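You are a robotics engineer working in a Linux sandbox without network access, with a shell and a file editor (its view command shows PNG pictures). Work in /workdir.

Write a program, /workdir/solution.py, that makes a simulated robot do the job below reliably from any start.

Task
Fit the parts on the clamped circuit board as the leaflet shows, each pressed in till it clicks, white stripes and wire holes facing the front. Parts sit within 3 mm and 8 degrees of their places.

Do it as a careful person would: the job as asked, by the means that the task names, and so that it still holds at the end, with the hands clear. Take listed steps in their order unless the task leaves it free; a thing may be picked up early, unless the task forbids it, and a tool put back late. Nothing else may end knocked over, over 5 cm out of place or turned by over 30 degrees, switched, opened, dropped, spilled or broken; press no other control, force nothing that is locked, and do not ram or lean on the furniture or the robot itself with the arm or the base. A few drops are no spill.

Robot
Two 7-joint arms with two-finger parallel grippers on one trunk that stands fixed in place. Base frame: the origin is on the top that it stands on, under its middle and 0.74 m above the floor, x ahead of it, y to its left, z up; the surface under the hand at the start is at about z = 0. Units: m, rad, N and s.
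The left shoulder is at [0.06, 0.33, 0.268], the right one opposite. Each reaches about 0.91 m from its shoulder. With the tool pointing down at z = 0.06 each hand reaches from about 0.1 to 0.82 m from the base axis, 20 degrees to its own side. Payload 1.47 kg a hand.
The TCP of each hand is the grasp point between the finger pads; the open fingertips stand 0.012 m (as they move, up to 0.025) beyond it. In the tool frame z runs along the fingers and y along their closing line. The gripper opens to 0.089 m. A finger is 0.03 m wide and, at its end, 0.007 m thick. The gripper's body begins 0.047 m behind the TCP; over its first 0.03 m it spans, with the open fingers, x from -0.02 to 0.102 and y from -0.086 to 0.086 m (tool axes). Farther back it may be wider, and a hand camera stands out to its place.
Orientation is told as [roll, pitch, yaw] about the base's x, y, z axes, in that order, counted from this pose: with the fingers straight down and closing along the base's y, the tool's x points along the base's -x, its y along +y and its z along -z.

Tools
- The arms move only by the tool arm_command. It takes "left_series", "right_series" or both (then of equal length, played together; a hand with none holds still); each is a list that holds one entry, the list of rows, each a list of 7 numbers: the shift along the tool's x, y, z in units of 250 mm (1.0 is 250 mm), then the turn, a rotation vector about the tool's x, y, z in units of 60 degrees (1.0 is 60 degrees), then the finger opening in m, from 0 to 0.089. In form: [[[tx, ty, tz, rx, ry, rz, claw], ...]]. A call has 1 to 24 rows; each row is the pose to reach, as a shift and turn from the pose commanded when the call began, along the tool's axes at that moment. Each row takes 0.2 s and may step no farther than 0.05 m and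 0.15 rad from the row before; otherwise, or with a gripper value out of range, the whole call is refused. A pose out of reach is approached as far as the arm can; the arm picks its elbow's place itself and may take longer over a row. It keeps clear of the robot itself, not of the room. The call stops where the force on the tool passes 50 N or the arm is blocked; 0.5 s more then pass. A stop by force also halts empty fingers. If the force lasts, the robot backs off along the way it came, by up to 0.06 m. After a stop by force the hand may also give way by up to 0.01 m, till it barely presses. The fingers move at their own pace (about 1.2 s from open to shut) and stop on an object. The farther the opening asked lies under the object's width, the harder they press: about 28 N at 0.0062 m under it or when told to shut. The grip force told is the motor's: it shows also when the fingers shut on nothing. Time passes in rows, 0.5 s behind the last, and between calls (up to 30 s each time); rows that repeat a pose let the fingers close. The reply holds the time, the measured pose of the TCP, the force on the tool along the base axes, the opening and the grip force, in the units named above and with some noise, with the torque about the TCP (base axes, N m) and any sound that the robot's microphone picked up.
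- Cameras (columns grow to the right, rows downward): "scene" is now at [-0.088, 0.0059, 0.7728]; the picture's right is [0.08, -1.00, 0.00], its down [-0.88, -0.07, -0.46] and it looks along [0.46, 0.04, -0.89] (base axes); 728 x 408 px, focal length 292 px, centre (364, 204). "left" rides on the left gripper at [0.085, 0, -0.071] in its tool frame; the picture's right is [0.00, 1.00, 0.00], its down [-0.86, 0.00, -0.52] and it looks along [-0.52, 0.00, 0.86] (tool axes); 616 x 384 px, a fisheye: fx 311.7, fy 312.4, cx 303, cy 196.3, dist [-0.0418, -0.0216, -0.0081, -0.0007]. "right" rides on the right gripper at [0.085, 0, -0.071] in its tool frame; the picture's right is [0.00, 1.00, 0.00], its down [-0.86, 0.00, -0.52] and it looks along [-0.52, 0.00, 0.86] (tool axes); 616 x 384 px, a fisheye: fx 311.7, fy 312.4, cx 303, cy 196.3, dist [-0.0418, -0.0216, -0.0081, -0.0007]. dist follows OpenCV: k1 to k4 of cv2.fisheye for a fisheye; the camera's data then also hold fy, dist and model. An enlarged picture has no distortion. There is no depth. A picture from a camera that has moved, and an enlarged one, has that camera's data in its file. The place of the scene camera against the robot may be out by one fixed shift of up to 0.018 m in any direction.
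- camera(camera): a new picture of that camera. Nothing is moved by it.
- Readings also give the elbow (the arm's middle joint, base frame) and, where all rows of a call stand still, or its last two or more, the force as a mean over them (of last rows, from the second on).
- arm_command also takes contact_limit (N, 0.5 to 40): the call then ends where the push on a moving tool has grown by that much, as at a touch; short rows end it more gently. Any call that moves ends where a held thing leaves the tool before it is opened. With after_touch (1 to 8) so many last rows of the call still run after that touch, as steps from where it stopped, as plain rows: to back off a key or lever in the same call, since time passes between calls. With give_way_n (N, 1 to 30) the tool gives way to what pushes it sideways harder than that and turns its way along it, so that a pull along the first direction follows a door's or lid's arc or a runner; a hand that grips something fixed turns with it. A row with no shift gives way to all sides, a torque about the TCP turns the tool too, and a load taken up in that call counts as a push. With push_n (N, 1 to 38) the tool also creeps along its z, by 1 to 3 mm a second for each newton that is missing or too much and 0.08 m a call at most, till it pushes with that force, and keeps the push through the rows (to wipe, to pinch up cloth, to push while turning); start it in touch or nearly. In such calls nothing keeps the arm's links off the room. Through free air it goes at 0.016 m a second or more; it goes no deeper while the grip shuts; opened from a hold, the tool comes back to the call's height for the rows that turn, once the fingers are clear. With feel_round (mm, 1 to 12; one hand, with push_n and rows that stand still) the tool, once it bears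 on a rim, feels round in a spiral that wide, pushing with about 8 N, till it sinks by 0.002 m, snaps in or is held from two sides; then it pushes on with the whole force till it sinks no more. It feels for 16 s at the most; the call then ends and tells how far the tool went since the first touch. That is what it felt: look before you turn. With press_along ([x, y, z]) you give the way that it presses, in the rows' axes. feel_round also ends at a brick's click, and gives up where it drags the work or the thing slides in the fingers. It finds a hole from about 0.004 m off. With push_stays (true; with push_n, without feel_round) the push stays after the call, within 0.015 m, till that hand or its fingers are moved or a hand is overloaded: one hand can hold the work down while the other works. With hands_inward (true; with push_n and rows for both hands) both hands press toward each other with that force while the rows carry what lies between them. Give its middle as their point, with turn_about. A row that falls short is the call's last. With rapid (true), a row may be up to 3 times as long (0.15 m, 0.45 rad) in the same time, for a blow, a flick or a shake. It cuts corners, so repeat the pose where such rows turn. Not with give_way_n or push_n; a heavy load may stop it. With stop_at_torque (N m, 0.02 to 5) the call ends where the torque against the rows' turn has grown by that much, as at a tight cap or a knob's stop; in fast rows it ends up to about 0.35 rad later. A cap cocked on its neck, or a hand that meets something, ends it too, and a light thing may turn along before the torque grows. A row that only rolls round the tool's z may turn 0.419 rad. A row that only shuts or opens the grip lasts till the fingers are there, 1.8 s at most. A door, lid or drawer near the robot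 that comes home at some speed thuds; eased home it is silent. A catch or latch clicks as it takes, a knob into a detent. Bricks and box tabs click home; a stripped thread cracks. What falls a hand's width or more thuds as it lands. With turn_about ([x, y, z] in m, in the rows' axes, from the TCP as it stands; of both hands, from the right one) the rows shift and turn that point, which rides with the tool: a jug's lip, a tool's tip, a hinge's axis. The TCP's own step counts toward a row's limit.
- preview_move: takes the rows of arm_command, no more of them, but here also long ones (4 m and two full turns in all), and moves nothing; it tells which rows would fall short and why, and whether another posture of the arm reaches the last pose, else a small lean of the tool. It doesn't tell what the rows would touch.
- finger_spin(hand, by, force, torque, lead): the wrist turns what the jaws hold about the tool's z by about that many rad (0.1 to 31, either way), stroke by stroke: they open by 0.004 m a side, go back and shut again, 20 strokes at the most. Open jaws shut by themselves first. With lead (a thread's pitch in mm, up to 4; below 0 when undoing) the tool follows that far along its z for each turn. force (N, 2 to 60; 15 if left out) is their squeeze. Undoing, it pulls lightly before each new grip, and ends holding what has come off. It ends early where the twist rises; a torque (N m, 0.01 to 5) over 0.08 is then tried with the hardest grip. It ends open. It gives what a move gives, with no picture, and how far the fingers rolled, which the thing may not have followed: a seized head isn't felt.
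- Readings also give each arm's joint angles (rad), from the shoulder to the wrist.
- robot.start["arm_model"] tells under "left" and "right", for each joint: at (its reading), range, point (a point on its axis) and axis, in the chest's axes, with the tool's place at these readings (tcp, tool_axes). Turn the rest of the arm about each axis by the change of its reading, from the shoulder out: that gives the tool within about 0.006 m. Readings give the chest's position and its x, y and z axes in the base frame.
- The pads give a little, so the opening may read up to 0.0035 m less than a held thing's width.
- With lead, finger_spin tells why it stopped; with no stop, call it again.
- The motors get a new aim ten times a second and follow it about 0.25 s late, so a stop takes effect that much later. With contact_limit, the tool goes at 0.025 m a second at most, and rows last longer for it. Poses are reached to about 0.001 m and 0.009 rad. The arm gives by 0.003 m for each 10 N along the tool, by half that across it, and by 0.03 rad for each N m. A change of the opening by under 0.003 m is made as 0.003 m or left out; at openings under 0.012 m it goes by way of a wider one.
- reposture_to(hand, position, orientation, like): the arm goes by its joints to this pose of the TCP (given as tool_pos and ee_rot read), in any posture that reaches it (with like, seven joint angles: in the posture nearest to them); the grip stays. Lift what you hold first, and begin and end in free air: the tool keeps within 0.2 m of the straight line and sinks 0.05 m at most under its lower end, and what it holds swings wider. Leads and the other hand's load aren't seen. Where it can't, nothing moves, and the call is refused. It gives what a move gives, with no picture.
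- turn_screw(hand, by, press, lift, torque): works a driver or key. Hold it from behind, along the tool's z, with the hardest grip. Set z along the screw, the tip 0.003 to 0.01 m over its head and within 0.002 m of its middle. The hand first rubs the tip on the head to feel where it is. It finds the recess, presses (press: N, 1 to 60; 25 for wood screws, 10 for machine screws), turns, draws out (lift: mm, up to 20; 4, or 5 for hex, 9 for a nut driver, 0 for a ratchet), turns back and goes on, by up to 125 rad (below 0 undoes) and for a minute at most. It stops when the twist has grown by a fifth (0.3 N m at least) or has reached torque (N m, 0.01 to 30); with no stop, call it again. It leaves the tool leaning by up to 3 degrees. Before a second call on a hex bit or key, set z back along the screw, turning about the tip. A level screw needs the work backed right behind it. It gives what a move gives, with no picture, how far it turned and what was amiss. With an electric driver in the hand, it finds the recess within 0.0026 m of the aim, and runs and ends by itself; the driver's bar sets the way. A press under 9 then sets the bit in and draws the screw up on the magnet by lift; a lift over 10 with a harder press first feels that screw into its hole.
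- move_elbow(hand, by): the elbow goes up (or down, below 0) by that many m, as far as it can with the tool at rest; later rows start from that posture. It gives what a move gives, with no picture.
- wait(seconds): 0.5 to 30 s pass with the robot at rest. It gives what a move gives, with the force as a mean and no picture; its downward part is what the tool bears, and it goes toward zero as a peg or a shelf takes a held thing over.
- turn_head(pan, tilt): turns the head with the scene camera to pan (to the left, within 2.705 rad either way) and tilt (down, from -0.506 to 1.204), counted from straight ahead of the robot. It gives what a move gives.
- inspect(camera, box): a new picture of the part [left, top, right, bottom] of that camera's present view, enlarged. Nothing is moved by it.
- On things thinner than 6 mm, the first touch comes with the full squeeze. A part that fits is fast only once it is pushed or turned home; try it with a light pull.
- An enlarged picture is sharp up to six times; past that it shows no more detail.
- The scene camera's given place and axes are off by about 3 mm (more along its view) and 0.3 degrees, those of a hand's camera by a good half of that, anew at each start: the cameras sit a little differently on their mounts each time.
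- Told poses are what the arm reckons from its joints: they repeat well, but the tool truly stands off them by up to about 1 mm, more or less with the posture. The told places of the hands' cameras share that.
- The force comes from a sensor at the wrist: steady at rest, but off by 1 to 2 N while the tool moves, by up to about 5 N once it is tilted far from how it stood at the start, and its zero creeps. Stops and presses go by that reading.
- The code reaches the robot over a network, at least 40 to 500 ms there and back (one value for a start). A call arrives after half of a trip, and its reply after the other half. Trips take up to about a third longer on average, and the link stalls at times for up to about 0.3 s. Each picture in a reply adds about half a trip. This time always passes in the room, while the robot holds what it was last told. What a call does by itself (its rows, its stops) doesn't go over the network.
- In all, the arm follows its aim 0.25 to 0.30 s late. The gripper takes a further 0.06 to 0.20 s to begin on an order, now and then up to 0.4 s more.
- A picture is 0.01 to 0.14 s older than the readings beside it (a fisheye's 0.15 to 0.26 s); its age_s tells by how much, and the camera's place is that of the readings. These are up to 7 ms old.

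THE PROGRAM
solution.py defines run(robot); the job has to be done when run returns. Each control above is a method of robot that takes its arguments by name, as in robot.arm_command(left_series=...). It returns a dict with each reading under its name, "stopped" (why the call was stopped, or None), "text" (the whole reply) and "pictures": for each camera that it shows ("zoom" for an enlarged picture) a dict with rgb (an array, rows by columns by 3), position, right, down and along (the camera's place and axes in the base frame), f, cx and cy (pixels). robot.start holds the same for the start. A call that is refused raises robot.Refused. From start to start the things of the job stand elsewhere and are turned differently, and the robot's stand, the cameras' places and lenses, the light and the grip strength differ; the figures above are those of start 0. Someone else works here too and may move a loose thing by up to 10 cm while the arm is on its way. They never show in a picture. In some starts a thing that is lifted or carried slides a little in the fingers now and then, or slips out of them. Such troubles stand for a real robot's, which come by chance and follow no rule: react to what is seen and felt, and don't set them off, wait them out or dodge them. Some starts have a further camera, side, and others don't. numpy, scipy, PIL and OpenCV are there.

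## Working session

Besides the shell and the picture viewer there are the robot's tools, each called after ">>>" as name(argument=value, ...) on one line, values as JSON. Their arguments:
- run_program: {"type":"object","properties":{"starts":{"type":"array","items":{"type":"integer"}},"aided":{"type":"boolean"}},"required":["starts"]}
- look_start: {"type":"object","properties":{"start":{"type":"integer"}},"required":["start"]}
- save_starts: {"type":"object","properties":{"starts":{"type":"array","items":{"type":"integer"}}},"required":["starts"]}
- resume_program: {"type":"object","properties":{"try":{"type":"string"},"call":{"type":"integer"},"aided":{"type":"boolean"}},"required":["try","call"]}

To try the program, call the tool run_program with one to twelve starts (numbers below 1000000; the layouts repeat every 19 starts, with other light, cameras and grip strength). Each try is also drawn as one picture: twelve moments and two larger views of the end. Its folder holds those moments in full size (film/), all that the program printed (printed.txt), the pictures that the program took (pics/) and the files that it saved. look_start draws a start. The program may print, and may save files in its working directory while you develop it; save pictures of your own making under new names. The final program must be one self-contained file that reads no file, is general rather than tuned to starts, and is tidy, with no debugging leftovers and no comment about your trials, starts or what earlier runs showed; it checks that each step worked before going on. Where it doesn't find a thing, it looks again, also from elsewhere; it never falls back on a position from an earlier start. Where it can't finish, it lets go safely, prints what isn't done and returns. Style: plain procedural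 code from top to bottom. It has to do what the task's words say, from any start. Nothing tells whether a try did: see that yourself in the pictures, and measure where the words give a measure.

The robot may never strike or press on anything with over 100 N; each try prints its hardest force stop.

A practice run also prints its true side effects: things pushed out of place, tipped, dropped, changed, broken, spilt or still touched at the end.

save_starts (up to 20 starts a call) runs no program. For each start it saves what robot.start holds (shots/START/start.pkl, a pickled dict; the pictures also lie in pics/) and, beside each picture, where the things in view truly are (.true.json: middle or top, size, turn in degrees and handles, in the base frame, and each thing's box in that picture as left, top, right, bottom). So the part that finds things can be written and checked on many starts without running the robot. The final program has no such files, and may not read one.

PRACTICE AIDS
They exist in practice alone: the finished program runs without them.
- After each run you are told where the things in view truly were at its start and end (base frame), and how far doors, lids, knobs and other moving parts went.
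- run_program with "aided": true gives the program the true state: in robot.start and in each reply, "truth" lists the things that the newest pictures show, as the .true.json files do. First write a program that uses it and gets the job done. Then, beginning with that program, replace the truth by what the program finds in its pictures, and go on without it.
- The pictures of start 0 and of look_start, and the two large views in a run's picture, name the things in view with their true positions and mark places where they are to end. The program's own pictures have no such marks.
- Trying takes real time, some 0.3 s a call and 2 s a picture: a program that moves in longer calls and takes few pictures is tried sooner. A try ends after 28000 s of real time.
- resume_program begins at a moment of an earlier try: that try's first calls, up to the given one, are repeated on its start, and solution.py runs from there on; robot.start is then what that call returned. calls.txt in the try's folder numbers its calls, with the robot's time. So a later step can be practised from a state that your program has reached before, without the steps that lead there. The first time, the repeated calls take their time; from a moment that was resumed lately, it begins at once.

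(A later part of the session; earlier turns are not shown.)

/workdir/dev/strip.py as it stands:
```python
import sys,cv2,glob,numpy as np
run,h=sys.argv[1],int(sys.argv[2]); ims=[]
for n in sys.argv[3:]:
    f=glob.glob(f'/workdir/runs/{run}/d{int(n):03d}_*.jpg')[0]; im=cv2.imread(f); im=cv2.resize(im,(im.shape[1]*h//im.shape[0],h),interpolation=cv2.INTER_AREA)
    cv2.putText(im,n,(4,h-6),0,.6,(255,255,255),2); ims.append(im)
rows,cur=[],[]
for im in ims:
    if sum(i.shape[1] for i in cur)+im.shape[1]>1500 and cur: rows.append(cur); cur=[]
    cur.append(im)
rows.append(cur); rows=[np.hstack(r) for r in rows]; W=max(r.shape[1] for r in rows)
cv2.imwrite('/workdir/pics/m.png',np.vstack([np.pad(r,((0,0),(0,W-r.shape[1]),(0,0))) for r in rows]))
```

```bash
cd /workdir && ls runs | tr '\n' ' '; echo; cat dev/exp4.py; ls runs/037*; cat runs/037*/printed.txt | head -70
```

```text
002_start6 003_start0 004_start0 005_start0 006_start0 007_start0 008_start1 008_start5 008_start8 009_start11 009_start14 009_start16 009_start5 009_start6 009_start7 009_start8 009_start9 010_start0 011_start0 012_start0 013_start0 014_start0 015_start21 015_start22 016_start23 016_start24 016_start26 016_start28 017_start26 018_start26 019_start26 020_start26 021_start26 022_start26 023_start26 024_start26 025_start26 026_start26 027_start26 028_start26 029_start26 030_start26 031_start38 031_start39 031_start40 031_start41 031_start42 031_start43 031_start47 031_start49 032_start47 033_start44 033_start45 033_start46 033_start48 033_start50 033_start51 033_start52 033_start53 033_start54 033_start55 033_start56 033_start68 034_start50 034_start53 035_start46 035_start50 035_start53 035_start55 036_start53 037_start11 037_start30 037_start49 037_start68 037_start87 038_start58 038_start60 038_start61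 038_start62 038_start63 038_start64 038_start66 038_start67 038_start69 038_start70 038_start73 038_start75 039_start100 039_start95 039_start96 039_start97 039_start98 039_start99 

def run(robot):
    mode = (int(os.getcwd().split('start')[-1]) // 19) % 5
    robot = _Proxy(robot, 1200)
    cell = new_cell(robot); learn_cell(cell)
    cell["to fit"] = ["film capacitor"]
    thing = find_part(cell, "film capacitor")
    plan = choose_grasp(cell, thing, ("top", "foot"))
    hand, pose = plan["hand"], thing["pose"]
    blk = block_holding(cell, thing)
    pins = place(pose, np.array([(-9, 0, -3), (9, 0, -3)]) * MM)
    k = box_distance(pins, [blk]).argmin(); pin = pins[k] + 0.003 * UP; inward = unit(pins[k] - pins[1 - k])
    print('mode', mode, plan['role'], hand, plan['tool'][1][:, 2], 'pin in block', place(invert(blk[:2]), pins) / MM, 'inward', inward @ blk[1])
    set_fingers(cell, hand, plan["opening"]); go_to(cell, hand, plan["way"])
    close_in(cell, hand, plan["tool"], HOVER - 0.01)
    tool = tool_pose(cell, hand); un = wrench(cell, hand)
    room = plan["tips"][2] - FINGER_HALF * abs(tool[1][2, 0]) - pose[0][2]
    deep = shifted(tool, -UP * np.clip(room - 0.004, 0, 0.008))
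    print('held', hold_down(cell, OTHER[hand], thing), wrench(cell, OTHER[hand])[0])
    slide(cell, hand, deep); grip(cell, hand, "film capacitor", pose, plan["width"])
    aim = [deep]
    def about(point, vec, rise=0):
        R = turn(vec); return point + R @ (deep[0] - point) + rise * UP, R @ deep[1]
    def go(target, tag):
        row = row_between(aim[0], target); n = int(max(1, np.ceil(np.linalg.norm(row[3:]) / 0.13)))
        r = command(cell, hand, np.outer(np.arange(1, n + 1) / n, row)); aim[0] = target if not r['stopped'] else tool_pose(cell, hand)
        w = wrench(cell, hand) - un
        print(' ', tag, w[0].round(1), w[1].round(2), 'lag', ((tool_pose(cell, hand)[0] - target[0]) / MM).round(1), 'w', round(cell['width'][hand] / MM, 1), 'o', wrench(cell, OTHER[hand])[0].round(), (r['stopped'] or '')[:40], r.get('heard') or '')
        return np.linalg.norm(w[0]) < 35 and not r['stopped']
    side = np.cross(UP, inward)
    if mode == 0: steps = [(about(pin, np.zeros(3), z * MM), z) for z in range(2, 21, 2)]
    if mode == 1: steps = [(about(pin, UP * a, (3 + 0.7 * i) * MM), a) for i, a in enumerate([0.4, -0.4] * 7 + [0])]
    if mode == 2: steps = [(about(pin + 0.004 * inward, side * a, 2 * MM), round(a, 2)) for a in np.arange(0.1, 0.91, 0.1)]
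    if mode == 3: steps = [(about(pin + 0.006 * side, -inward * a, 2 * MM), round(a, 2)) for a in np.arange(0.1, 0.71, 0.1)]
    if mode == 4: steps = [(shifted(deep, -inward * d * MM + 2 * MM * UP), d) for d in range(2, 21, 2)]
    for target, tag in steps:
        if not go(target, tag): break
    go(shifted(aim[0], 0.006 * UP), 'up'); go(shifted(aim[0], 0.006 * UP), 'up')
    set_fingers(cell, hand, 0.03); withdraw(cell, hand, HOVER); withdraw(cell, OTHER[hand], HOVER)
    for h in HANDS: park(cell, h)
runs/037_start11:
calls.txt
d001_map.jpg
d002_examine.jpg
d002_examine.pkl
film
film.png
log.txt
pics
printed.txt
solution.py
trace.txt

runs/037_start30:
calls.txt
d001_map.jpg
d002_examine.jpg
d002_examine.pkl
film
film.png
log.txt
pics
printed.txt
solution.py
trace.txt

runs/037_start49:
calls.txt
d001_map.jpg
d002_examine.jpg
d002_examine.pkl
film
film.png
log.txt
pics
printed.txt
solution.py
trace.txt

runs/037_start68:
calls.txt
d001_map.jpg
d002_examine.jpg
d002_examine.pkl
film
film.png
log.txt
pics
printed.txt
solution.py
trace.txt

runs/037_start87:
calls.txt
d001_map.jpg
d002_examine.jpg
d002_examine.pkl
film
film.png
log.txt
pics
printed.txt
solution.py
trace.txt
mode 0 anyhow right [-0.28   0.26  -0.924] pin in block [[-107.508   83.014    3.091]
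 [ -94.779   70.288    3.098]] inward [ 0.707 -0.707  0.   ]
held True [-2.3  7.1 14.8]
  2 [ 2.3 -1.  -7.3] [-0.03 -0.04  0.  ] lag [ 0.2 -0.2 -2.9] w 11.9 o [-4. 10. 21.]  
  4 [ 2.7 -1.9 -9.1] [-0.08 -0.04 -0.01] lag [-0.2 -0.4 -3.3] w 11.9 o [-4. 10. 21.]  
  6 [ 3.  -1.8 -9.9] [-0.1  -0.01  0.01] lag [ 0.2 -0.7 -3.6] w 11.9 o [-4. 10. 21.]  
  8 [  4.3  -3.5 -10.9] [-0.14 -0.05 -0.01] lag [ 0.2 -0.4 -3.6] w 11.9 o [-4. 10. 22.]  
  10 [  4.7  -3.5 -11. ] [-0.22 -0.06 -0.01] lag [ 0.5 -0.4 -3.8] w 11.9 o [-4. 11. 23.]  
  12 [  4.3  -4.  -11.4] [-0.22 -0.06 -0.02] lag [ 0.6 -0.7 -3.5] w 11.9 o [-4. 11. 24.]  
  14 [  4.9  -3.6 -11.2] [-0.22  0.01  0.  ] lag [ 0.7 -0.8 -3.6] w 11.9 o [-4. 10. 23.]  
  16 [  5.1  -3.6 -11.3] [-0.24 -0.04  0.  ] lag [ 0.7 -0.9 -4.1] w 11.9 o [-4. 11. 24.]  
  18 [  5.4  -3.5 -11.4] [-0.26  0.01  0.02] lag [ 0.9 -0.6 -4.2] w 11.9 o [-3. 10. 23.]  
  20 [  7.3  -2.6 -12.3] [-0.29 -0.05  0.01] lag [ 1.2 -0.6 -3.3] w 11.9 o [-3. 10. 24.]  
  up [  8.3  -3.6 -12.9] [-0.27 -0.07 -0.01] lag [ 1.8 -0.8 -3.7] w 11.9 o [-3. 10. 25.]  
  up [  8.8  -5.5 -13.5] [-0.37 -0.08 -0.01] lag [ 2.3 -1.5 -3.8] w 11.9 o [-2.  8. 24.]  
mode 1 anyhow right [-0.277  0.251 -0.928] pin in block [[-105.817   82.591    3.278]
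 [ -93.15    69.803    3.452]] inward [ 0.704 -0.71   0.01 ]
held True [-2.9  6.8 13.5]
  0.4 [-0.2 -3.  -2.4] [-0.07 -0.04 -0.35] lag [-0.5 -0.4 -0.7] w 12.3 o [-3.  8. 21.]  
  -0.4 [ 0.7  1.6 -7.5] [ 0.   -0.21  0.22] lag [-0.2  0.6 -0.7] w 12.3 o [-1.  1. 19.]  
  0.4 [-0.4  1.8  3.8] [ 0.02  0.01 -0.42] lag [1.5 0.5 2. ] w 14.3 o [-2.  3. 21.]  
  -0.4 [-0.3  0.2  0.6] [ 0.06 -0.08 -0.07] lag [ 4.6 -3.   6.2] w 0.0 o [0. 0. 1.] stopped in row 2 (right hand): the force 
  up [-0.4 -0.1 -0.8] [ 0.03 -0.03 -0.06] lag [-0.8 -0.2 -1.9] w 0.0 o [-0.  0.  1.]  
  up [-0.2  0.2 -0.8] [ 0.    0.   -0.04] lag [-1.2  0.1 -2.2] w 0.0 o [ 0. -0.  1.]  
mode 2 anyhow right [-0.274  0.255 -0.927] pin in block [[-106.768   82.988    3.258]
 [ -93.985   70.316    3.423]] inward [ 0.71  -0.704  0.009]
held True [-7.2  8.1 15.2]
  0.1 [ 3.  -1.  -8.9] [-0.13 -0.14  0.01] lag [ 0.7 -0.4 -2.2] w 12.0 o [-9. 10. 21.]  
  0.2 [ 3.5 -3.3 -9. ] [-0.17 -0.17  0.01] lag [ 0.7 -0.8 -1.7] w 12.0 o [-9. 10. 22.]  
  0.3 [ 2.  -2.2 -8.9] [-0.13 -0.17  0.  ] lag [ 0.2 -0.6 -1.8] w 12.0 o [-9. 10. 22.]  
  0.4 [ 2.2 -1.  -9. ] [-0.18 -0.2   0.01] lag [-0.2 -0.5 -1.6] w 12.0 o [-9. 10. 22.]  
  0.5 [ 1.1 -0.1 -3. ] [-0.19 -0.18  0.04] lag [-0.5 -0.  -1.7] w 12.0 o [-7.  8. 21.]  
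  0.6 [-11.9   6.1   5.1] [-2.77 -2.41 -0.02] lag [-2.5  1.7  0.7] w 12.0 o [-7.  9. 22.]  
  0.7 [ 1.7 -1.2  1.4] [-0.07 -0.13 -0.03] lag [ 5.5 -2.9  8.4] w 12.0 o [-4.  1.  1.] stopped in row 1 (right hand): the force 
  up [ 2.5 -0.7 -3.4] [-0.12 -0.14 -0.01] lag [-0.2  0.2 -0.7] w 12.0 o [-5.  1.  3.]  
  up [ 3.1 -0.6 -4.5] [-0.19 -0.13  0.03] lag [-0.4 -0.2 -1.3] w 12.0 o [-5.  2.  5.]  
mode 3 anyhow right [-0.278  0.257 -0.925] pin in block [[-106.229   83.032    2.914]
 [ -93.515   70.291    2.984]] inward [ 0.706 -0.708  0.004]
held True [-2.9  6.6 14.2]
  0.1 [ 0.1 -4.1 -6.3] [ 0.21 -0.32  0.02] lag [-0.3 -1.1 -2.2] w 12.7 o [-5. 10. 21.]  
  0.2 [-2.8 -6.1 -4.3] [ 0.25 -0.36  0.02] lag [-1.1 -1.8 -1.8] w 13.5 o [-5. 10. 20.]  
  0.3 [-4.4 -3.5 -2.6] [ 0.21 -0.33 -0.03] lag [-0.9 -1.8  0.3] w 14.8 o [-2.  8. 18.]  
  0.4 [-0.7  0.5  1.1] [ 0.24 -0.24  0.02] lag [-2.7 -3.8 -0.1] w 14.8 o [0. 1. 1.] stopped in row 1 (right hand): the force 
  up [ 0.8 -0.1 -1.8] [ 0.16 -0.21  0.03] lag [ 0.3  0.1 -0.8] w 14.8 o [0. 1. 3.]  
  up [ 2.7  0.  -3.5] [ 0.15 -0.26  0.05] lag [ 1.   0.1 -0.4] w 14.3 o [-0.  3.  6.]  
mode 4 anyhow right [-0.28   0.259 -0.924] pin in block [[-107.55    82.906    3.266]
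 [ -94.768   70.232    3.289]] inward [ 0.71  -0.704  0.001]
held True [-4.3  8.2 16.8]
  2 [ 5.9 -2.1 -8.8] [-0.1  -0.17  0.02] lag [ 2.  -1.4 -2.1] w 12.0 o [-5.  9. 21.]  
  4 [ 6.5 -5.6 -8.8] [-0.23 -0.21  0.01] lag [ 3.4 -1.9 -1.7] w 12.0 o [-5.  9. 21.]  
  6 [ 9.7 -5.8 -9.3] [-0.24 -0.26  0.02] lag [ 4.6 -2.8 -1.3] w 12.0 o [-6. 10. 22.]  
  8 [10.9 -6.4 -9.8] [-0.24 -0.33  0.  ] lag [ 5.7 -3.2 -1. ] w 12.0 o [-6. 10. 22.]  
  10 [ 12.6  -6.4 -10.2] [-0.29 -0.37  0.01] lag [ 7.1 -3.5 -0.3] w 12.0 o [-6. 11. 22.]  
  12 [ 14.   -5.4 -10.1] [-0.3  -0.42  0.01] lag [ 7.6 -3.3 -0.5] w 12.0 o [-6. 11. 22.]  
  14 [ 7.  -1.9 -7.1] [-0.12 -0.23 -0.07] lag [ 3.1 -1.5 -1.5] w 12.0 o [-10.   7.  22.]  
  16 [ 8.2 -3.9 -8.4] [-0.17 -0.25 -0.08] lag [ 4.5 -2.7 -1.4] w 12.0 o [-10.   7.  22.]  
  18 [11.1 -4.7 -9.5] [-0.25 -0.3  -0.05] lag [ 5.5 -3.  -1.4] w 12.0 o [-11.   8.  22.]  
  20 [12.1 -6.7 -9. ] [-0.25 -0.36 -0.08] lag [ 6.7 -3.6 -1.1] w 12.0 o [-10.   7.  22.]  
  up [ 11.8  -6.9 -10.9] [-0.51 -0.28 -0.17] lag [ 6.9 -3.1 -1.4] w 12.0 o [-10.   8.  23.]  
  up [ 14.5  -4.7 -12.4] [-0.42 -0.24 -0.13] lag [ 6.9 -3.2 -1.5] w 12.0 o [-9.  5. 23.]  
```

```bash
cd /workdir && cat src/a_head.py src/e_move.py
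```

```text
"""Fit eleven through-hole parts on the clamped board, in the leaflet's order.

A lying part is taken by its pin end with one hand and passed to the other hand,
which takes it by its top. Poses come from fitting shape models to pictures.
A pose is a pair (position, rotation matrix); lengths are in m unless marked mm.
"""
import itertools

import cv2
import numpy as np
from scipy.optimize import least_squares
from scipy.sparse import csr_matrix
from scipy.spatial import ConvexHull
from scipy.spatial.transform import Rotation

MM = 0.001
HANDS = ("left", "right")
OTHER = {"left": "right", "right": "left"}
SIDE = {"left": 1, "right": -1}
UP = np.array([0.0, 0.0, 1.0])
TOOL_DOWN = np.diag([-1.0, 1.0, -1.0])


# ---------------------------------------------------------------- geometry

def turn(vector):
    return Rotation.from_rotvec(vector).as_matrix()


def turn_between(first, second):
    """Rotation vector, in the outer frame, that takes one rotation to the other."""
    return Rotation.from_matrix(second @ np.swapaxes(first, -1, -2)).as_rotvec()


def unit(vector):
    vector = np.asarray(vector, float)
    return vector / (np.linalg.norm(vector, axis=-1, keepdims=True) + 1e-12)


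def axes_from(x, z):
    """Rotation with the given z axis and its x axis as near to x as can be."""
    z = unit(z)
    x = unit(x - z * np.dot(x, z))
    return np.stack([x, np.cross(z, x), z], 1)


def compose(outer, inner):
    return outer[0] + outer[1] @ inner[0], outer[1] @ inner[1]


def invert(pose):
    return -pose[1].T @ pose[0], pose[1].T


def place(pose, points):
    return np.asarray(points) @ pose[1].T + pose[0]


def shifted(pose, by):
    return pose[0] + by, pose[1]


def box(pose, low, high):
    """Obstacle (middle, axes, half sizes) that spans low..high (mm) in a pose's frame."""
    low, high = np.array(low) * MM, np.array(high) * MM
    return place(pose, (low + high) / 2), pose[1], (high - low) / 2


def grown(boxes, margin):
    return [(middle, axes, half + margin) for middle, axes, half in boxes]


def box_distance(points, boxes):
    """Signed distance of each point to the nearest of the boxes."""
    nearest = np.full(points.shape[:-1], 1.0)
    for middle, axes, half in boxes:
        over = np.abs((points - middle) @ axes) - half
        outside = np.sqrt((np.maximum(over, 0) ** 2).sum(-1))
        nearest = np.minimum(nearest, outside + np.minimum(over.max(-1), 0))
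    return nearest


def corners_of(low, high):
    return np.array(list(itertools.product(*zip(low, high)))) * MM


def meets_boxes(eye, points, boxes):
    """Which of the lines of sight from an eye to the points, and a little beyond, meet one of the boxes."""
    met = np.zeros(points.shape[:-1], bool)
    for middle, axes, half in boxes:
        start, rate = (eye - middle) @ axes, (points - eye) @ axes + 1e-9
        near, far = (-half * np.sign(rate) - start) / rate, (half * np.sign(rate) - start) / rate
        met |= np.maximum(near.max(-1), 0) < np.minimum(far.min(-1), 1.04)
    return met


def meets_balls(eye, points, balls):
    """Which of the lines of sight from an eye to the points meet a ball (x, y, z, radius) that isn't close round the eye."""
    rays, met = unit(points - eye), np.zeros(points.shape[:-1], bool)
    for *middle, radius in balls:
        toward = middle - eye
        if toward @ toward > (radius + 0.02) ** 2:
            met |= rays @ toward > np.sqrt(toward @ toward - (radius + 0.003) ** 2)
    return met


# ---------------------------------------------------------------- moving and looking

def note(cell, reply):
    cell["reading"] = reply
    cell["width"] = {hand: reply[hand + "_width"] for hand in HANDS}
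    cell["clicked"] |= any(word in str(reply.get("heard")) for word in ("snap", "click"))
    return reply


def rest(cell):
    return note(cell, cell["robot"].wait(seconds=0.5))


def wrench(cell, hand):
    """The force and the moment on a tool, as two rows."""
    return np.array([cell["reading"][hand + "_contact_force"], cell["reading"][hand + "_moment"]])


def obstacles(cell, but=None):
    """Boxes for all that is known to stand on the table."""
    return cell["tall"] + cell["low"] + [thing["box"] for thing in cell["loose"] + cell["fitted"] if thing is not but]


def command(cell, hand, rows, **options):
    """Play rows of a shift (m) and a turn (rad) along the tool's axes, the fingers staying as last asked."""
    rows = [(np.divide(row, [0.25] * 3 + [np.pi / 3] * 3)).tolist() + [cell["asked"][hand]] for row in rows]
    return note(cell, cell["robot"].arm_command(**{hand + "_series": [rows]}, **options))


def row_between(tool, pose):
    """The shift and the turn, along a tool's axes, that take it to a pose."""
    return np.concatenate([(pose[0] - tool[0]) @ tool[1], turn_between(tool[1], pose[1]) @ tool[1]])


def slide(cell, hand, pose, step=0.04, **options):
    """Take the tool along a straight line to a pose."""
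    row = row_between(tool_pose(cell, hand), pose)
    count = int(np.clip(np.ceil(max(np.linalg.norm(row[:3]) / step, np.linalg.norm(row[3:]) / 0.14)), 1, 24))
    return command(cell, hand, np.outer(np.arange(1, count + 1) / count, row), **options)


def nudge(cell, hand, shift):
    """Shift the tool's aim along the base axes."""
    return command(cell, hand, [[*shift @ tool_pose(cell, hand)[1], 0, 0, 0]] * 2)


def backed_off(tool, distance):
    return shifted(tool, -distance * tool[1][:, 2])


def withdraw(cell, hand, distance):
    """Back the tool off along its own axis."""
    slide(cell, hand, backed_off(tool_pose(cell, hand), distance), step=0.015)


def lift(cell, hand, distance):
    slide(cell, hand, shifted(tool_pose(cell, hand), distance * UP), step=0.012)


def avoid(cell, hand, joints):
    """Shun a posture that the robot would not take, and keep a little farther from its body than before."""
    cell["failed"][hand].append(joints)
    cell["shyness"] = min(cell["shyness"] + 0.005, 0.015)


def close_in(cell, hand, pose, distance):
    """Feel the way along the tool's axis over the last distance to a pose; False if the hand can't get there."""
    start = joints_of(cell, hand)
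    slide(cell, hand, backed_off(pose, distance))
    stopped = slide(cell, hand, pose, step=0.005, contact_limit=5)["stopped"]
    short = np.linalg.norm(tool_pose(cell, hand)[0] - pose[0])
    debug("close in", stopped, ((tool_pose(cell, hand)[0] - pose[0]) @ pose[1] / MM).round(1))
    if short > 0.003:
        if not stopped:
            avoid(cell, hand, start)
        slide(cell, hand, backed_off(pose, distance), step=0.015)
    elif stopped:
        withdraw(cell, hand, 1.5 * MM)
    elif short > MM:
        slide(cell, hand, pose)
    return short <= 0.003


def set_fingers(cell, hand, opening):
    """Drive the fingers to an opening and return the width at which they come to rest."""
    if cell["asked"][hand] != opening:
        cell["asked"][hand] = float(opening)
        command(cell, hand, np.zeros((1, 6)))
    return cell["width"][hand]


def is_free_way(cell, hand, stops, boxes):
    """Whether the joints can go straight from posture to posture; only near its ends may the way be as tight as they are."""
    legs = [np.linspace(first, last, 6 + int(14 * np.abs(last - first).max())) for first, last in zip(stops, stops[1:])]
    lines = [forward(cell["arm"][hand], leg)[0] for leg in legs]
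    for line in lines:
        way = unit(line[-1] - line[0])
        astray = np.linalg.norm(line - line[0] - np.outer((line - line[0]) @ way, way), axis=1).max()
        if astray > 0.17 or line[:, 2].min() < min(line[0, 2], line[-1, 2]) - 0.04:
            return False
    gaps = clearance(cell, hand, np.vstack(legs), boxes)
    gone = np.concatenate([[0], np.cumsum(np.linalg.norm(np.diff(np.vstack(lines), axis=0), axis=1))])
    return (gaps > np.minimum(0.015, np.minimum(gaps[0] + 0.1 * gone, gaps[-1] + 0.1 * (gone[-1] - gone)) - 0.003)).all()


def detours(arm, hand, now, goal):
    """Rows of postures to go by: first ones that raise the tool and draw it in, then ones spread round the way."""
    ends = forward(arm, np.vstack([now, goal]))[0]
    ways = itertools.product(((0.05, 0), (0.1, 0), (0.05, 0.07), (0.16, 0.05), (0.1, 0.14), (0.1, -0.06)),
                             ((0.5,), (0.25, 0.75), (0, 1), (0, 0.5, 1)))
    for (rise, inward), shares in sorted(ways, key=lambda way: np.abs(way[0]).sum() + 0.04 * len(way[1])):
        joints = now + np.outer(shares, goal - now)
        position, rotation, _, _ = forward(arm, joints)
        position[:, 2] = np.maximum(position[:, 2], np.interp(shares, (0, 1), ends[:, 2])) + rise
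        position += inward * unit([0.25, 0.3 * SIDE[hand], 0] - position * [1, 1, 0])
        joints, reached = inverse(arm, (position, rotation), joints, easing=0)
        if reached.all():
            yield joints
    random = np.random.default_rng(0)
    for shares in [(0.5,), (0.2, 0.7), (0, 0.5, 1)] * 100:
        joints = now + np.outer(shares, goal - now) + random.normal(0, 0.25, 7)
        if joints[:, 3].max() < 2.75:
            yield joints


def plan_path(cell, hand, goal):
    """Postures that lead from the present one to the goal through free air, or None."""
    arm, now, boxes = cell["arm"][hand], joints_of(cell, hand), obstacles(cell) + grown(cell["tall"], 0.015)
    if is_free_way(cell, hand, [now, goal], boxes):
        return [goal]
    for between in detours(arm, hand, now, goal):
        if (joint_room(arm, between).min() > 0.02 and clearance(cell, hand, between, boxes).min() > 0.005
                and is_free_way(cell, hand, [now, *between, goal], boxes)):
            return [*between, goal]
    return None


def swing(cell, hand, joints, pose=None, splits=2):
    """One move by the joints; a move that the robot refuses is tried in halves."""
    if pose is None:
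        position, rotation, _, _ = forward(cell["arm"][hand], joints)
        pose = position[0], rotation[0]
    angles = Rotation.from_matrix(pose[1] @ TOOL_DOWN).as_euler("xyz")
    try:
        reply = cell["robot"].reposture_to(hand=hand, position=pose[0].tolist(), orientation=angles.tolist(),
                                           like=joints.tolist())
    except cell["robot"].Refused:
        debug("refused", hand, joints_of(cell, hand), joints)
        halfway = (joints_of(cell, hand) + joints) / 2
        return splits > 0 and swing(cell, hand, halfway, None, splits - 1) and swing(cell, hand, joints, pose, splits - 1)
    note(cell, reply)
    if reply["stopped"]:
        cell["stale"] = True
    debug("swing", hand, pose[0], joints, reply["time_s"], reply["stopped"])
    return np.linalg.norm(tool_pose(cell, hand)[0] - pose[0]) < 0.01


def travel(cell, hand, joints, pose=None):
    """Bring an arm to a posture through free air; a posture that it fails to reach is avoided from then on."""
    path = plan_path(cell, hand, joints)
    if path and all(swing(cell, hand, stop) for stop in path[:-1]) and swing(cell, hand, joints, pose):
        return True
    debug("no way" if path else "no path", hand, joints_of(cell, hand), joints)
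    avoid(cell, hand, joints)
    return False


def is_parked(cell, hand):
    return np.abs(joints_of(cell, hand) - PARK)[[1, 3]].max() < 0.3 and joints_of(cell, hand)[0] < -1.0


def park(cell, hand):
    """Swing an arm out to its own side, clear of the work and of the scene camera's view."""
    return is_parked(cell, hand) or travel(cell, hand, PARK)


def go_to(cell, hand, poses):
    """Travel to the first pose, in a posture from which the others can be reached; an idle other arm is parked."""
    found = find_posture(cell, hand, poses)
    if found is None:
        return False
    if not cell["holds"][OTHER[hand]]:
        park(cell, OTHER[hand])
    return travel(cell, hand, found[1], poses[0])


def aim_pose(point, heading, lean, distance):
    """Tool pose with its x axis toward a heading, leaning so far, whose camera looks at a point."""
    rotation = turn(UP * heading) @ turn([0, -lean, 0]) @ np.diag([1.0, -1.0, -1.0])
    return point - rotation @ (CAMERA_AT + distance * CAMERA_AXES[:, 2]), rotation


def as_view(picture, at, mat):
    """A picture with its camera's pose and the mat's tone in it."""
    axes = Rotation.from_matrix(np.stack([picture["right"], picture["down"], picture["along"]], 1)).as_matrix()
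    return {"rgb": picture["rgb"], "at": np.array(at), "axes": axes, "f": picture["f"],
            "centre": np.array([picture["cx"], picture["cy"]]), "mat": mat_tone(picture["rgb"], mat)}


def enlarged(cell, camera, middle, half):
    """An enlarged picture of a square round a pixel, kept within the camera's view."""
    size = np.array(cell["lens"][camera]["rgb"].shape[1::-1])
    half = np.clip(half, 52, size[1] / 2 - 1)
    middle = np.clip(middle, half, size - half)
    area = np.concatenate([middle - half, middle + half]).round().astype(int).tolist()
    return cell["robot"].inspect(camera=camera, box=area)["pictures"]["zoom"]


def look(cell, hand, point, radius):
    """An enlarged picture from a hand's camera of what lies within a radius of a point."""
    rest(cell)
    lens = cell["lens"][hand]
    tool = tool_pose(cell, hand)
    ray = (place(invert(tool), point) - CAMERA_AT) @ CAMERA_AXES
    off_axis = np.arctan2(np.hypot(ray[0], ray[1]), ray[2])
    middle = np.array([lens["cx"], lens["cy"]]) + lens["f"] * off_axis * unit(ray[:2])
    picture = enlarged(cell, hand, middle, lens["f"] * np.arctan(radius / np.linalg.norm(ray)))
    view = as_view(picture, place(tool, cell["mount"][hand]), cell["mat"][hand])
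    return dict(view, camera=hand, tool=tool, width=cell["width"][hand])
```

```bash
cd /workdir && python dev/strip.py 037_start11 600 2 && grep -n "rocked\|plan\|=====" runs/038_start64/log.txt | cut -c1-150 | head -40; sed -n '1,200p' runs/037_start30/trace.txt | tail -14 | cut -c1-330
```

```text
18:31 ===== 0 mains terminal t 47.8 wall 52
21:40 plan mains terminal {'merit': np.float64(2.288236826536157), 'tips': array([0.502, 0.046, 0.002]), 'width': np.float64(0.026000000000000006), 'o
54:87 ===== 1 output terminal t 148.1 wall 188
57:96 plan output terminal {'merit': np.float64(0.9674358221822007), 'tips': array([ 0.475, -0.401,  0.008]), 'width': np.float64(0.018000000000000002
90:144 ===== 2 dimming module t 238.9 wall 320
93:151 plan dimming module {'merit': np.float64(2.144767594192202), 'tips': array([ 0.164, -0.227,  0.008]), 'width': np.float64(0.022000000000000002)
102:173 plan dimming module {'merit': np.float64(2.386778871405854), 'tips': array([ 0.169, -0.008,  0.002]), 'width': np.float64(0.022000000000000002
138:225 ===== 3 film capacitor t 377.6 wall 517
141:232 plan film capacitor {'merit': np.float64(2.2175990655911013), 'tips': array([ 0.234, -0.113,  0.002]), 'width': np.float64(0.02600000000000000
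178:284 ===== 4 output capacitor t 468.2 wall 651
181:291 plan output capacitor {'merit': np.float64(0.8966211011953821), 'tips': array([ 0.319, -0.23 ,  0.01 ]), 'width': np.float64(0.016027229906384
214:337 ===== 5 output capacitor t 552.6 wall 760
217:347 plan output capacitor {'merit': np.float64(2.4731210989841923), 'tips': array([ 0.216, -0.204,  0.002]), 'width': np.float64(0.016076816935006
249:395 ===== 6 ring choke t 647.0 wall 875
252:403 plan ring choke {'merit': np.float64(-0.08640936312216085), 'tips': array([0.153, 0.256, 0.012]), 'width': np.float64(0.034163077433738226), '
261:425 plan ring choke {'merit': np.float64(2.6403036681044854), 'tips': array([0.206, 0.114, 0.004]), 'width': np.float64(0.028000000000000004), 'op
314:494 ===== 7 transistor cooler t 816.9 wall 1102
317:501 plan transistor cooler {'merit': np.float64(2.970711446988654), 'tips': array([0.517, 0.254, 0.002]), 'width': np.float64(0.0342), 'opening': 
367:569 ===== 8 transformer t 947.8 wall 1293
370:577 plan transformer {'merit': np.float64(3.614891021594208), 'tips': array([ 0.626, -0.298,  0.015]), 'width': np.float64(0.038000000000000006), 
436:660 plan transformer {'merit': np.float64(3.4137764874316585), 'tips': array([ 0.241, -0.099,  0.015]), 'width': np.float64(0.038000000000000006),
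492:736 plan transformer {'merit': np.float64(3.5178967055022725), 'tips': array([ 0.24 , -0.039,  0.014]), 'width': np.float64(0.038000000000000006),
575:839 plan transformer {'merit': np.float64(3.532850135599516), 'tips': array([0.24 , 0.02 , 0.014]), 'width': np.float64(0.03000000000000001), 'ope
602:873 ===== 9 bulk capacitor t 1396.5 wall 1866
605:881 plan bulk capacitor {'merit': np.float64(1.7496073760030204), 'tips': array([0.236, 0.313, 0.007]), 'width': np.float64(0.02204263957152295), 
637:929 ===== 10 bulk capacitor t 1492.2 wall 1985
640:936 plan bulk capacitor {'merit': np.float64(3.638553428017364), 'tips': array([0.461, 0.23 , 0.025]), 'width': np.float64(0.021964992311231564), 
644:952 rocked [[ 4.8   1.8   0.5 ]
647:956 rocked [[ 5.    1.6  -3.2 ]
650:960 rocked [[ 0.1  -0.5  -0.5 ]
653:964 rocked [[-0.1  -0.4  -0.6 ]
719:1048 plan bulk capacitor {'merit': np.float64(2.111600101968965), 'tips': array([ 0.241, -0.046,  0.008]), 'width': np.float64(0.02193211879987602
728:1069 plan bulk capacitor {'merit': np.float64(3.1425975446938534), 'tips': array([ 0.195, -0.073,  0.002]), 'width': np.float64(0.0219777037793298
49 w100 t96.1 arm_command r1x[0.0, 0.0, 0.0, 0.0, 0.0, 0.0, 0.0] | r p[284.7, -374.7, 45.7] F[1.2, -0.1, 0.0] w12.0 g27.9 
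50 w102 t97.5 arm_command r4x[-1.1, 0.8, -2.8, -8.5, 0.1, -21.3, 0.0] | r p[283.7, -375.8, 47.8] F[0.5, -3.9, -1.8] w12.3 g27.7 
51 w104 t99.5 arm_command r7x[0.4, -1.3, -0.9, 17.1, -0.3, 42.5, 0.0] | r p[285.2, -373.8, 48.5] F[1.4, 0.7, -6.9] w12.3 g25.9 
52 w106 t101.5 arm_command r7x[0.1, 1.4, -0.8, -17.1, 0.3, -42.5, 0.0] | r p[285.7, -374.9, 51.9] F[0.3, 0.9, 4.4] w14.3 g27.6 
53 w107 t102.5 arm_command r7x[0.4, -1.3, -0.9, 17.1, -0.3, 42.5, 0.0] | r p[290.0, -377.4, 56.8] F[0.4, -0.7, 1.2] w0.0 g23.0 STOP stopped in row 2 (right hand): the force on the tool passed its limit at 108 N (the readings are from after th
54 w108 t103.3 arm_command r1x[-2.2, 0.1, -5.6, 0.0, 0.0, 0.0, 0.0] | r p[289.2, -377.6, 60.9] F[0.3, -1.0, -0.2] w0.0 g22.9 
55 w109 t104.1 arm_command r1x[-2.2, 0.1, -5.6, 0.0, 0.0, 0.0, 0.0] | r p[288.8, -377.3, 66.6] F[0.5, -0.7, -0.2] w0.0 g23.0 
56 w109 t105.5 arm_command r1x[0.0, 0.0, 0.0, 0.0, 0.0, 0.0, 30.0] | r p[288.8, -377.3, 66.6] F[0.4, -0.8, -0.3] w30.0 g0.2 
57 w110 t106.9 arm_command r4x[0.0, 0.0, -45.0, 0.0, 0.0, 0.0, 30.0] | r p[304.3, -383.3, 108.7] F[0.3, -0.7, -0.1] w30.0 g0.1 
58 w111 t109.0 arm_command l3x[0.0, 0.0, -45.0, 0.0, 0.0, 0.0, 0.0] | l p[409.1, -336.0, 60.3] F[0.1, 0.2, 0.4] w0.0 g22.2 
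59 w113 t110.9 reposture_to | l p[547.3, 61.1, 256.1] F[0.3, -0.4, 0.2] w0.0 g21.6 
60 w114 t113.0 reposture_to | l p[352.9, 499.5, 322.3] F[0.1, 0.1, 0.1] w0.0 g21.9 
61 w115 t114.4 reposture_to | l p[99.2, 660.3, 218.2] F[0.4, 0.5, 0.5] w0.0 g21.5 
62 w116 t117.2 reposture_to | r p[101.1, -660.5, 218.2] F[0.2, -0.4, 0.0] w30.0 g0.0 
```

View /workdir/pics/m.png

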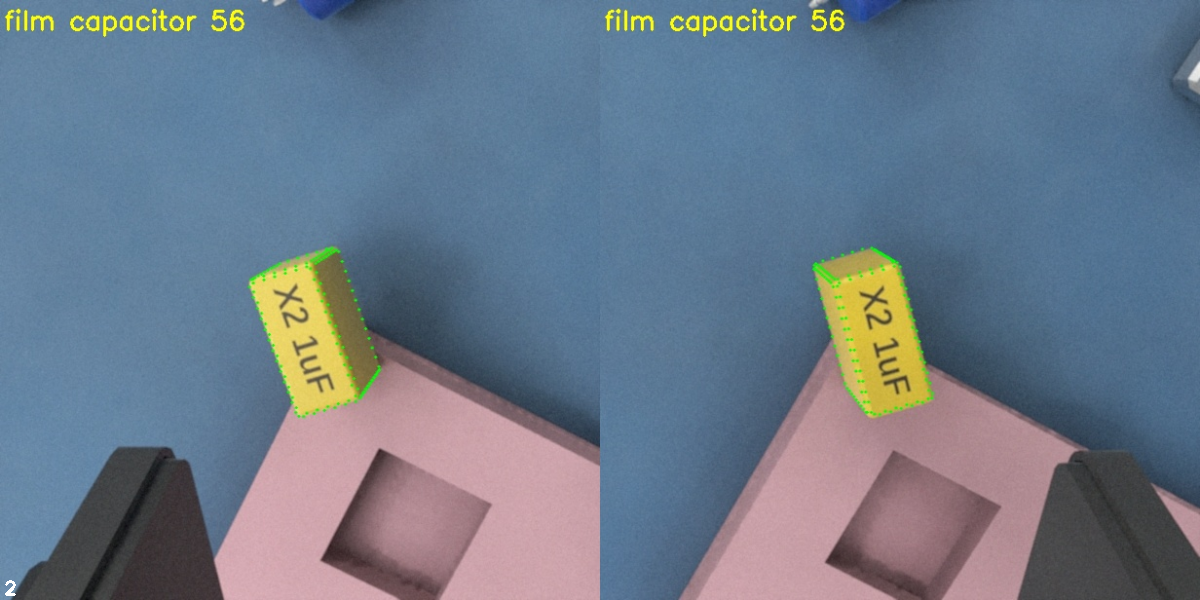

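```bash
cd /workdir && for r in 033_start68 031_start49; do echo == $r; grep -n -A1 "rocked\|plan film\|=====\|LOST" runs/$r/log.txt | grep -v "^--" | cut -c1-190 | tail -32; cat runs/$r/printed.txt; done; cat src/d_arms.py
```

```text
== 033_start68
119:224 rocked [[-3.3  -0.7   2.7 ]
120- [ 0.33 -1.09 -0.06]] {'left': 0.0, 'right': 0.014} None
122:228 rocked [[-3.9  -0.1   3.5 ]
123- [ 0.3  -1.03 -0.04]] {'left': 0.0, 'right': 0.014} None
125:232 rocked [[-2.9  -0.6   2.6 ]
126- [ 0.27 -0.97 -0.06]] {'left': 0.0, 'right': 0.0135} None
128:236 rocked [[-3.3  -0.2   2.5 ]
129- [ 0.23 -0.94 -0.06]] {'left': 0.0, 'right': 0.0135} None
131:240 rocked [[-3.2  -0.9   3.4 ]
132- [ 0.28 -1.15 -0.07]] {'left': 0.0, 'right': 0.0135} None
134:244 rocked [[-4.9  -1.2   2.3 ]
135- [ 0.34 -1.17 -0.13]] {'left': 0.0, 'right': 0.0135} None
137:248 rocked [[-3.4  -0.5   3.4 ]
138- [ 0.25 -1.14 -0.05]] {'left': 0.0, 'right': 0.0133} None
153:289 plan film capacitor {'merit': np.float64(2.8643633324395084), 'tips': array([ 0.284, -0.367,  0.026]), 'width': np.float64(0.012000000000000007), 'opening': np.float64(0.026000000000
154-293 last look d021 right 65.0 [ 0.2  0.1 -0. ] [-0.  -0.  -0.1]
172:331 plan film capacitor {'merit': np.float64(1.597784550688634), 'tips': array([ 0.275, -0.357,  0.025]), 'width': np.float64(0.012000000000000005), 'opening': np.float64(0.0260000000000
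173-335 last look d024 right 58.0 [-0.6  1.9  0. ] [ 0.  -0.  -0.1]
190:372 plan film capacitor {'merit': np.float64(2.6737585453306973), 'tips': array([ 0.285, -0.368,  0.028]), 'width': np.float64(0.026000000000000006), 'opening': np.float64(0.040000000000
191-376 last look d027 right 75.0 [-0.9  0.3  0. ] [-0.  -0.  -0.1]
210:415 plan film capacitor {'merit': np.float64(3.005095328618887), 'tips': array([ 0.285, -0.366,  0.026]), 'width': np.float64(0.012000000000000007), 'opening': np.float64(0.0260000000000
211-419 last look d030 right 60.0 [-1.3  1.6  0. ] [-0. -0. -0.]
229:457 plan film capacitor {'merit': np.float64(1.4628584357545935), 'tips': array([ 0.275, -0.356,  0.025]), 'width': np.float64(0.012000000000000005), 'opening': np.float64(0.026000000000
230-461 last look d033 right 63.0 [ 0.   0.1 -0. ] [-0.  -0.  -0.1]
246:498 plan film capacitor {'merit': np.float64(2.591695405018418), 'tips': array([ 0.285, -0.367,  0.027]), 'width': np.float64(0.026000000000000006), 'opening': np.float64(0.0400000000000
247-502 last look d036 right 77.0 [0.5 1.4 0. ] [-0. -0. -0.]
265:540 plan film capacitor {'merit': np.float64(1.8968639495506618), 'tips': array([ 0.285, -0.367,  0.026]), 'width': np.float64(0.012000000000000007), 'opening': np.float64(0.026000000000
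266-544 last look d039 right 65.0 [ 0.2 -0.1 -0. ] [-0.  -0.  -0.1]
284:582 plan film capacitor {'merit': np.float64(1.2595475952700574), 'tips': array([ 0.276, -0.356,  0.028]), 'width': np.float64(0.012000000000000007), 'opening': np.float64(0.026000000000
285-586 last look d042 right 57.0 [-0.   0.1 -0. ] [-0. -0. -0.]
303:624 plan film capacitor {'merit': np.float64(1.8016058741032612), 'tips': array([ 0.286, -0.367,  0.028]), 'width': np.float64(0.026000000000000006), 'opening': np.float64(0.040000000000
304-628 last look d045 right 73.0 [-0.6  0.4 -0. ] [-0. -0. -0.]
Not done: film capacitor, output capacitor, output capacitor, ring choke, transistor cooler, transformer, bulk capacitor, bulk capacitor not fitted.
== 031_start49
22:32 ===== 0 mains terminal t 45.2 wall 56
23-38 fits {'mains terminal': 97, 'ring choke': 3}
69:121 ===== 1 output terminal t 182.2 wall 196
70-131 fits {'output terminal': 66, 'dimming module': 4, 'transistor cooler': -16, 'bulk capacitor': -36}
89:164 ===== 2 dimming module t 265.1 wall 270
90-171 fits {'dimming module': 98, 'transistor cooler': -19, 'bulk capacitor': -34}
109:202 ===== 3 film capacitor t 332.0 wall 327
110-211 fits {'film capacitor': 55, 'transformer': -99}
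112:211 plan film capacitor {'merit': np.float64(2.1905580508674887), 'tips': array([ 0.264, -0.356,  0.018]), 'width': np.float64(0.012000000000000004), 'opening': np.float64(0.026000000000
113-215 last look d020 right 49.0 [-1.3  0.9  0. ] [ 0. -0.  0.]
121:231 plan film capacitor {'merit': np.float64(2.9866251293037176), 'tips': array([ 0.212, -0.569,  0.02 ]), 'width': np.float64(0.012000000000000007), 'opening': np.float64(0.026000000000
122-235 last look d022 right 61.0 [-0.8 -0.9  0. ] [ 0.   0.  -0.1]
187:284 plan film capacitor {'merit': np.float64(3.2415488504372196), 'tips': array([ 0.197, -0.02 ,  0.002]), 'width': np.float64(0.012000000000000007), 'opening': np.float64(0.026000000000
188-288 last look d026 right 77.0 [0.6 0.3 0. ] [ 0. -0. -0.]
260:352 plan film capacitor {'merit': np.float64(3.124535658079524), 'tips': array([ 0.246, -0.079,  0.001]), 'width': np.float64(0.012000000000000007), 'opening': np.float64(0.0260000000000
261-359 last look d031 left 74.0 [-2.5 -0.   0. ] [0.  0.  0.1]
332:422 plan film capacitor {'merit': np.float64(3.136167153473248), 'tips': array([ 0.177, -0.08 ,  0.002]), 'width': np.float64(0.012000000000000007), 'opening': np.float64(0.0260000000000
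333-429 last look d036 left 72.0 [-0.1  0.1  0. ] [ 0.  -0.   0.1]
403:492 plan film capacitor {'merit': np.float64(2.7683730725905664), 'tips': array([ 0.361, -0.375,  0.005]), 'width': np.float64(0.012000000000000007), 'opening': np.float64(0.026000000000
404-496 last look d041 right 79.0 [-0.  -0.1 -0. ] [-0.   0.  -0.1]
473:562 plan film capacitor {'merit': np.float64(3.2565607046923657), 'tips': array([ 0.214, -0.02 ,  0.002]), 'width': np.float64(0.012000000000000007), 'opening': np.float64(0.026000000000
474-566 last look d046 right 76.0 [0.2 0.5 0. ] [-0. -0.  0.]
541:629 plan film capacitor {'merit': np.float64(2.559963788174824), 'tips': array([ 0.247, -0.081,  0.005]), 'width': np.float64(0.012000000000000007), 'opening': np.float64(0.0260000000000
542-636 last look d051 left 78.0 [-2.1 -0.2  0. ] [-0.  0.  0.]
613:702 plan film capacitor {'merit': np.float64(2.613543408303496), 'tips': array([ 0.172, -0.08 ,  0.005]), 'width': np.float64(0.012000000000000007), 'opening': np.float64(0.0260000000000
614-709 last look d056 left 70.0 [-0.7  0.2 -0. ] [ 0. -0.  0.]
698:785 plan film capacitor None
699-791 closing mains terminal 60 [-0.589 -0.237  0.091]
Not done: film capacitor, output capacitor, output capacitor, ring choke, transistor cooler, transformer, bulk capacitor, bulk capacitor not fitted.


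# ---------------------------------------------------------------- arm model

OPEN = 0.089
CAMERA_AT = np.array([0.085, 0.0, -0.071])
CAMERA_AXES = axes_from(np.array([0.0, 1.0, 0.0]), [-0.519, 0.0, 0.855])
PARK = np.array([-1.45, -0.45, 0.0, 2.5, 0.0, 1.1, -1.0])
SEEDS = np.array([[swing, 0.0, 0.0, 2.2, 0.0, 1.0, roll] for swing in (-0.4, 1.0) for roll in (-2.4, 0.0, 2.4)]
                 + [[0.5 - lean, -0.5, lean, 2.4, 0.5 * lean, 1.2, roll] for lean in (-1, 1) for roll in (-2.6, 2.6)])


def finger_reach(width):
    """How far the fingertips stand beyond the TCP; they swing on 55 mm links."""
    return np.sqrt(0.055 ** 2 - (width / 2 - 0.009) ** 2) - 0.030


def read_arm(start, hand):
    model = start["arm_model"][hand]
    chest = np.array(start["chest position"]), np.array(start["chest axes"]).T
    axes = unit(np.array(model["axis"]) @ chest[1].T)
    cross = np.cross(np.eye(3), axes[:, None])
    tool_axes = Rotation.from_matrix(np.array(model["tool_axes"]).T).as_matrix()
    return {"at": np.array(model["at"]), "range": np.array(model["range"]).T, "points": place(chest, model["point"]),
            "axes": axes, "cross": cross, "tool": compose(chest, (np.array(model["tcp"]), tool_axes))}


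def forward(arm, joints):
    """Tool positions, tool axes, joint points and joint axes for rows of joint angles."""
    change = np.atleast_2d(joints) - arm["at"]
    rotation, shift = np.eye(3)[None], np.zeros((len(change), 3))
    points, axes = np.zeros((2, len(change), 7, 3))
    for j, cross in enumerate(arm["cross"]):
        points[:, j] = rotation @ arm["points"][j] + shift
        axes[:, j] = rotation @ arm["axes"][j]
        angle = change[:, j, None, None]
        rotation = rotation @ (np.eye(3) + np.sin(angle) * cross + (1 - np.cos(angle)) * (cross @ cross))
        shift = points[:, j] - rotation @ arm["points"][j]
    return rotation @ arm["tool"][0] + shift, rotation @ arm["tool"][1], points, axes


def inverse(arm, pose, joints, easing=35):
    """Joint angles for a pose from each row of seeds, and which of them reach it."""
    joints = np.array(np.atleast_2d(joints), float)
    low, high = arm["range"]
    for step in range(easing + 12):
        position, rotation, points, axes = forward(arm, joints)
        error = np.hstack([pose[0] - position, 0.3 * turn_between(rotation, pose[1])])
        motion = np.concatenate([np.cross(axes, position[:, None] - points), 0.3 * axes], 2)
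        jacobian = motion.transpose(0, 2, 1)
        ease = np.zeros_like(joints)
        if step < easing:
            ease = np.maximum(0, low + 0.5 - joints) - np.maximum(0, joints - high + 0.5)
            ease -= joints * [0, 0, 0.15, 0, 0.03, 0, 0]
        rest = error[..., None] - jacobian @ ease[..., None]
        change = ease + (motion @ np.linalg.solve(jacobian @ motion + 1e-4 * np.eye(6), rest))[..., 0]
        change *= np.minimum(1, 0.4 / (np.abs(change).max(1, keepdims=True) + 1e-9))
        joints = np.clip(joints + change, low, high)
    return joints, np.linalg.norm(error, axis=1) < 0.5 * MM


def joint_room(arm, joints):
    return np.minimum(joints - arm["range"][0], arm["range"][1] - joints).min(-1)


def hand_balls(width, holding, tips):
    """Rows of (x, y, z, radius) in the tool frame that cover the hand; with tips, also its fingertips and their load."""
    tip, half = finger_reach(width), width / 2
    balls = [(0.091, 0, -0.081, 0.022), (0.062, 0, -0.104, 0.014), (-0.038, 0, -0.098, 0.022),
             (0, 0, -0.13, 0.047), (0, 0, -0.175, 0.047), (0, 0, -0.22, 0.052), (0, 0, -0.265, 0.05)]
    for side in (1, -1):
        balls += [(0, side * 0.022, -0.067, 0.028), (0, side * 0.018, -0.1, 0.036),
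                  (0, side * (half + 0.012), tip - 0.048, 0.015), (0, side * (0.8 * half + 0.034), tip - 0.075, 0.016)]
        if tips:
            balls += [(x, side * (half + 0.005), tip - z, 0.009) for x in (-0.009, 0.009) for z in (0.007, 0.025)]
    if tips and holding:
        balls.append((0, 0, 0.026, 0.024))
    return np.array(balls)


def body_balls(cell, hand, joints, tips=True):
    """Middles and radii of the balls that cover an arm and its hand."""
    position, rotation, points, _ = forward(cell["arm"][hand], joints)
    balls = hand_balls(cell["width"][hand], cell["holds"][hand], tips)
    shoulder, elbow, wrist = points[:, 1], points[:, 3], points[:, 5]
    links = [shoulder + (points[:, 2] - shoulder) * k for k in (0, 0.35, 0.7)]
    links += [elbow + (wrist - elbow) * k for k in (0, 0.3, 0.55, 0.8, 1)]
    middles = np.concatenate([np.stack(links, 1), position[:, None] + balls[:, :3] @ rotation.transpose(0, 2, 1)], 1)
    return middles, np.concatenate([[0.11, 0.085, 0.07, 0.1, 0.075, 0.06, 0.07, 0.075], balls[:, 3]])


def trunk_balls(cell):
    """Rows of (x, y, z, radius) that cover the two arm columns and the camera mast with its foot and its drive."""
    balls = [(-0.02 - 0.06 * z, 0, z, 0.05) for z in np.arange(0, 0.85, 0.05)]
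    balls += [(-0.015, 0, 0, 0.075), (0.02, 0, 0.093, 0.036), (0.05, 0, 0.093, 0.036)]
    for hand in HANDS:
        x, y, _ = cell["arm"][hand]["points"][0]
        balls += [(x, y, z, 0.058) for z in np.arange(0.03, 0.25, 0.04)] + [(x, y, -0.005, 0.068)]
    return np.array(balls)


def column_gap(cell, positions, rotations):
    """For tool poses, the gap to the room round the columns, out of which the robot keeps its fingers as if wide open."""
    tips = positions[:, None] + corners_of((-15, -52, -30), (15, 52, 12)) @ np.swapaxes(rotations, -1, -2)
    middles = np.array([arm["points"][0][:2] + (0.017, 0) for arm in cell["arm"].values()])
    return np.linalg.norm(tips[:, :, None, :2] - middles, axis=-1).min((1, 2)) - 0.069


def clearance(cell, hand, joints, boxes, other_joints=None, tips=True):
    """Least gap of an arm to the table, the boxes and the rest of the robot, for each posture."""
    middles, radii = body_balls(cell, hand, joints, tips)
    middles, radii = middles[:, 3:], radii[3:]
    gap = (np.minimum(box_distance(middles, boxes), middles[..., 2]) - radii).min(1)
    others, other_radii = body_balls(cell, OTHER[hand], joints_of(cell, OTHER[hand]) if other_joints is None else other_joints)
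    trunk = trunk_balls(cell)
    needed = radii[:, None] + np.concatenate([other_radii, trunk[:, 3]])
    needed[:, :3] += 0.025 + cell["shyness"]
    needed[:, -len(trunk):] += cell["shyness"]
    needed[:5, -len(trunk):] -= np.where(trunk[:, 1] == 0, 0.01, 0.08)
    apart = np.linalg.norm(middles[:, :, None] - np.vstack([others[0], trunk[:, :3]]), axis=-1) - needed
    return np.min([gap, apart.min((1, 2)), column_gap(cell, *forward(cell["arm"][hand], joints)[:2])], 0)


def joints_of(cell, hand):
    return np.array(cell["reading"][hand + "_joint angles"])


def tool_pose(cell, hand):
    reading = cell["reading"]
    rotation = Rotation.from_euler("xyz", reading[hand + "_ee_rot"]).as_matrix() @ TOOL_DOWN
    return np.array(reading[hand + "_tool_pos"]), rotation


def find_posture(cell, hand, poses, other_joints=PARK):
    """The best free posture for the first pose from which the arm can go on to the others.

    In the later poses the fingertips may be close to things. Returns (cost, joint angles), or None.
    """
    arm = cell["arm"][hand]
    now = joints_of(cell, hand)
    joints, good = inverse(arm, poses[0], np.vstack([SEEDS, now]))
    joints = joints[good]
    if not len(joints):
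        return None
    room, following = joint_room(arm, joints), joints
    boxes = obstacles(cell)
    good = clearance(cell, hand, joints, boxes, other_joints) > 0.004
    for pose in poses[1:]:
        following, reached = inverse(arm, pose, following, easing=0)
        room = np.minimum(room, joint_room(arm, following))
        good &= reached & (clearance(cell, hand, following, boxes, other_joints, tips=False) > -0.002)
    stretch = np.maximum(0, 1.0 - following[:, 3])
    cost = (6 * np.maximum(0, 0.3 - room) + 0.4 * np.abs(joints[:, 2]) + 0.2 * np.abs(joints[:, 4]) + stretch
            + np.maximum(0, 0.2 - joints[:, 5]) + 0.06 * np.abs(joints - now).max(1))
    for failed in cell["failed"][hand]:
        cost += 5 * (np.abs(joints - failed).max(1) < 0.3)
    cost[~good | (room < 0.06) | (stretch > 0.4) | (joints[:, 1] < -1.3) | (joints[:, 3] > 2.8)] = np.inf
    best = np.argmin(cost)
    return (cost[best], joints[best]) if np.isfinite(cost[best]) else None
```

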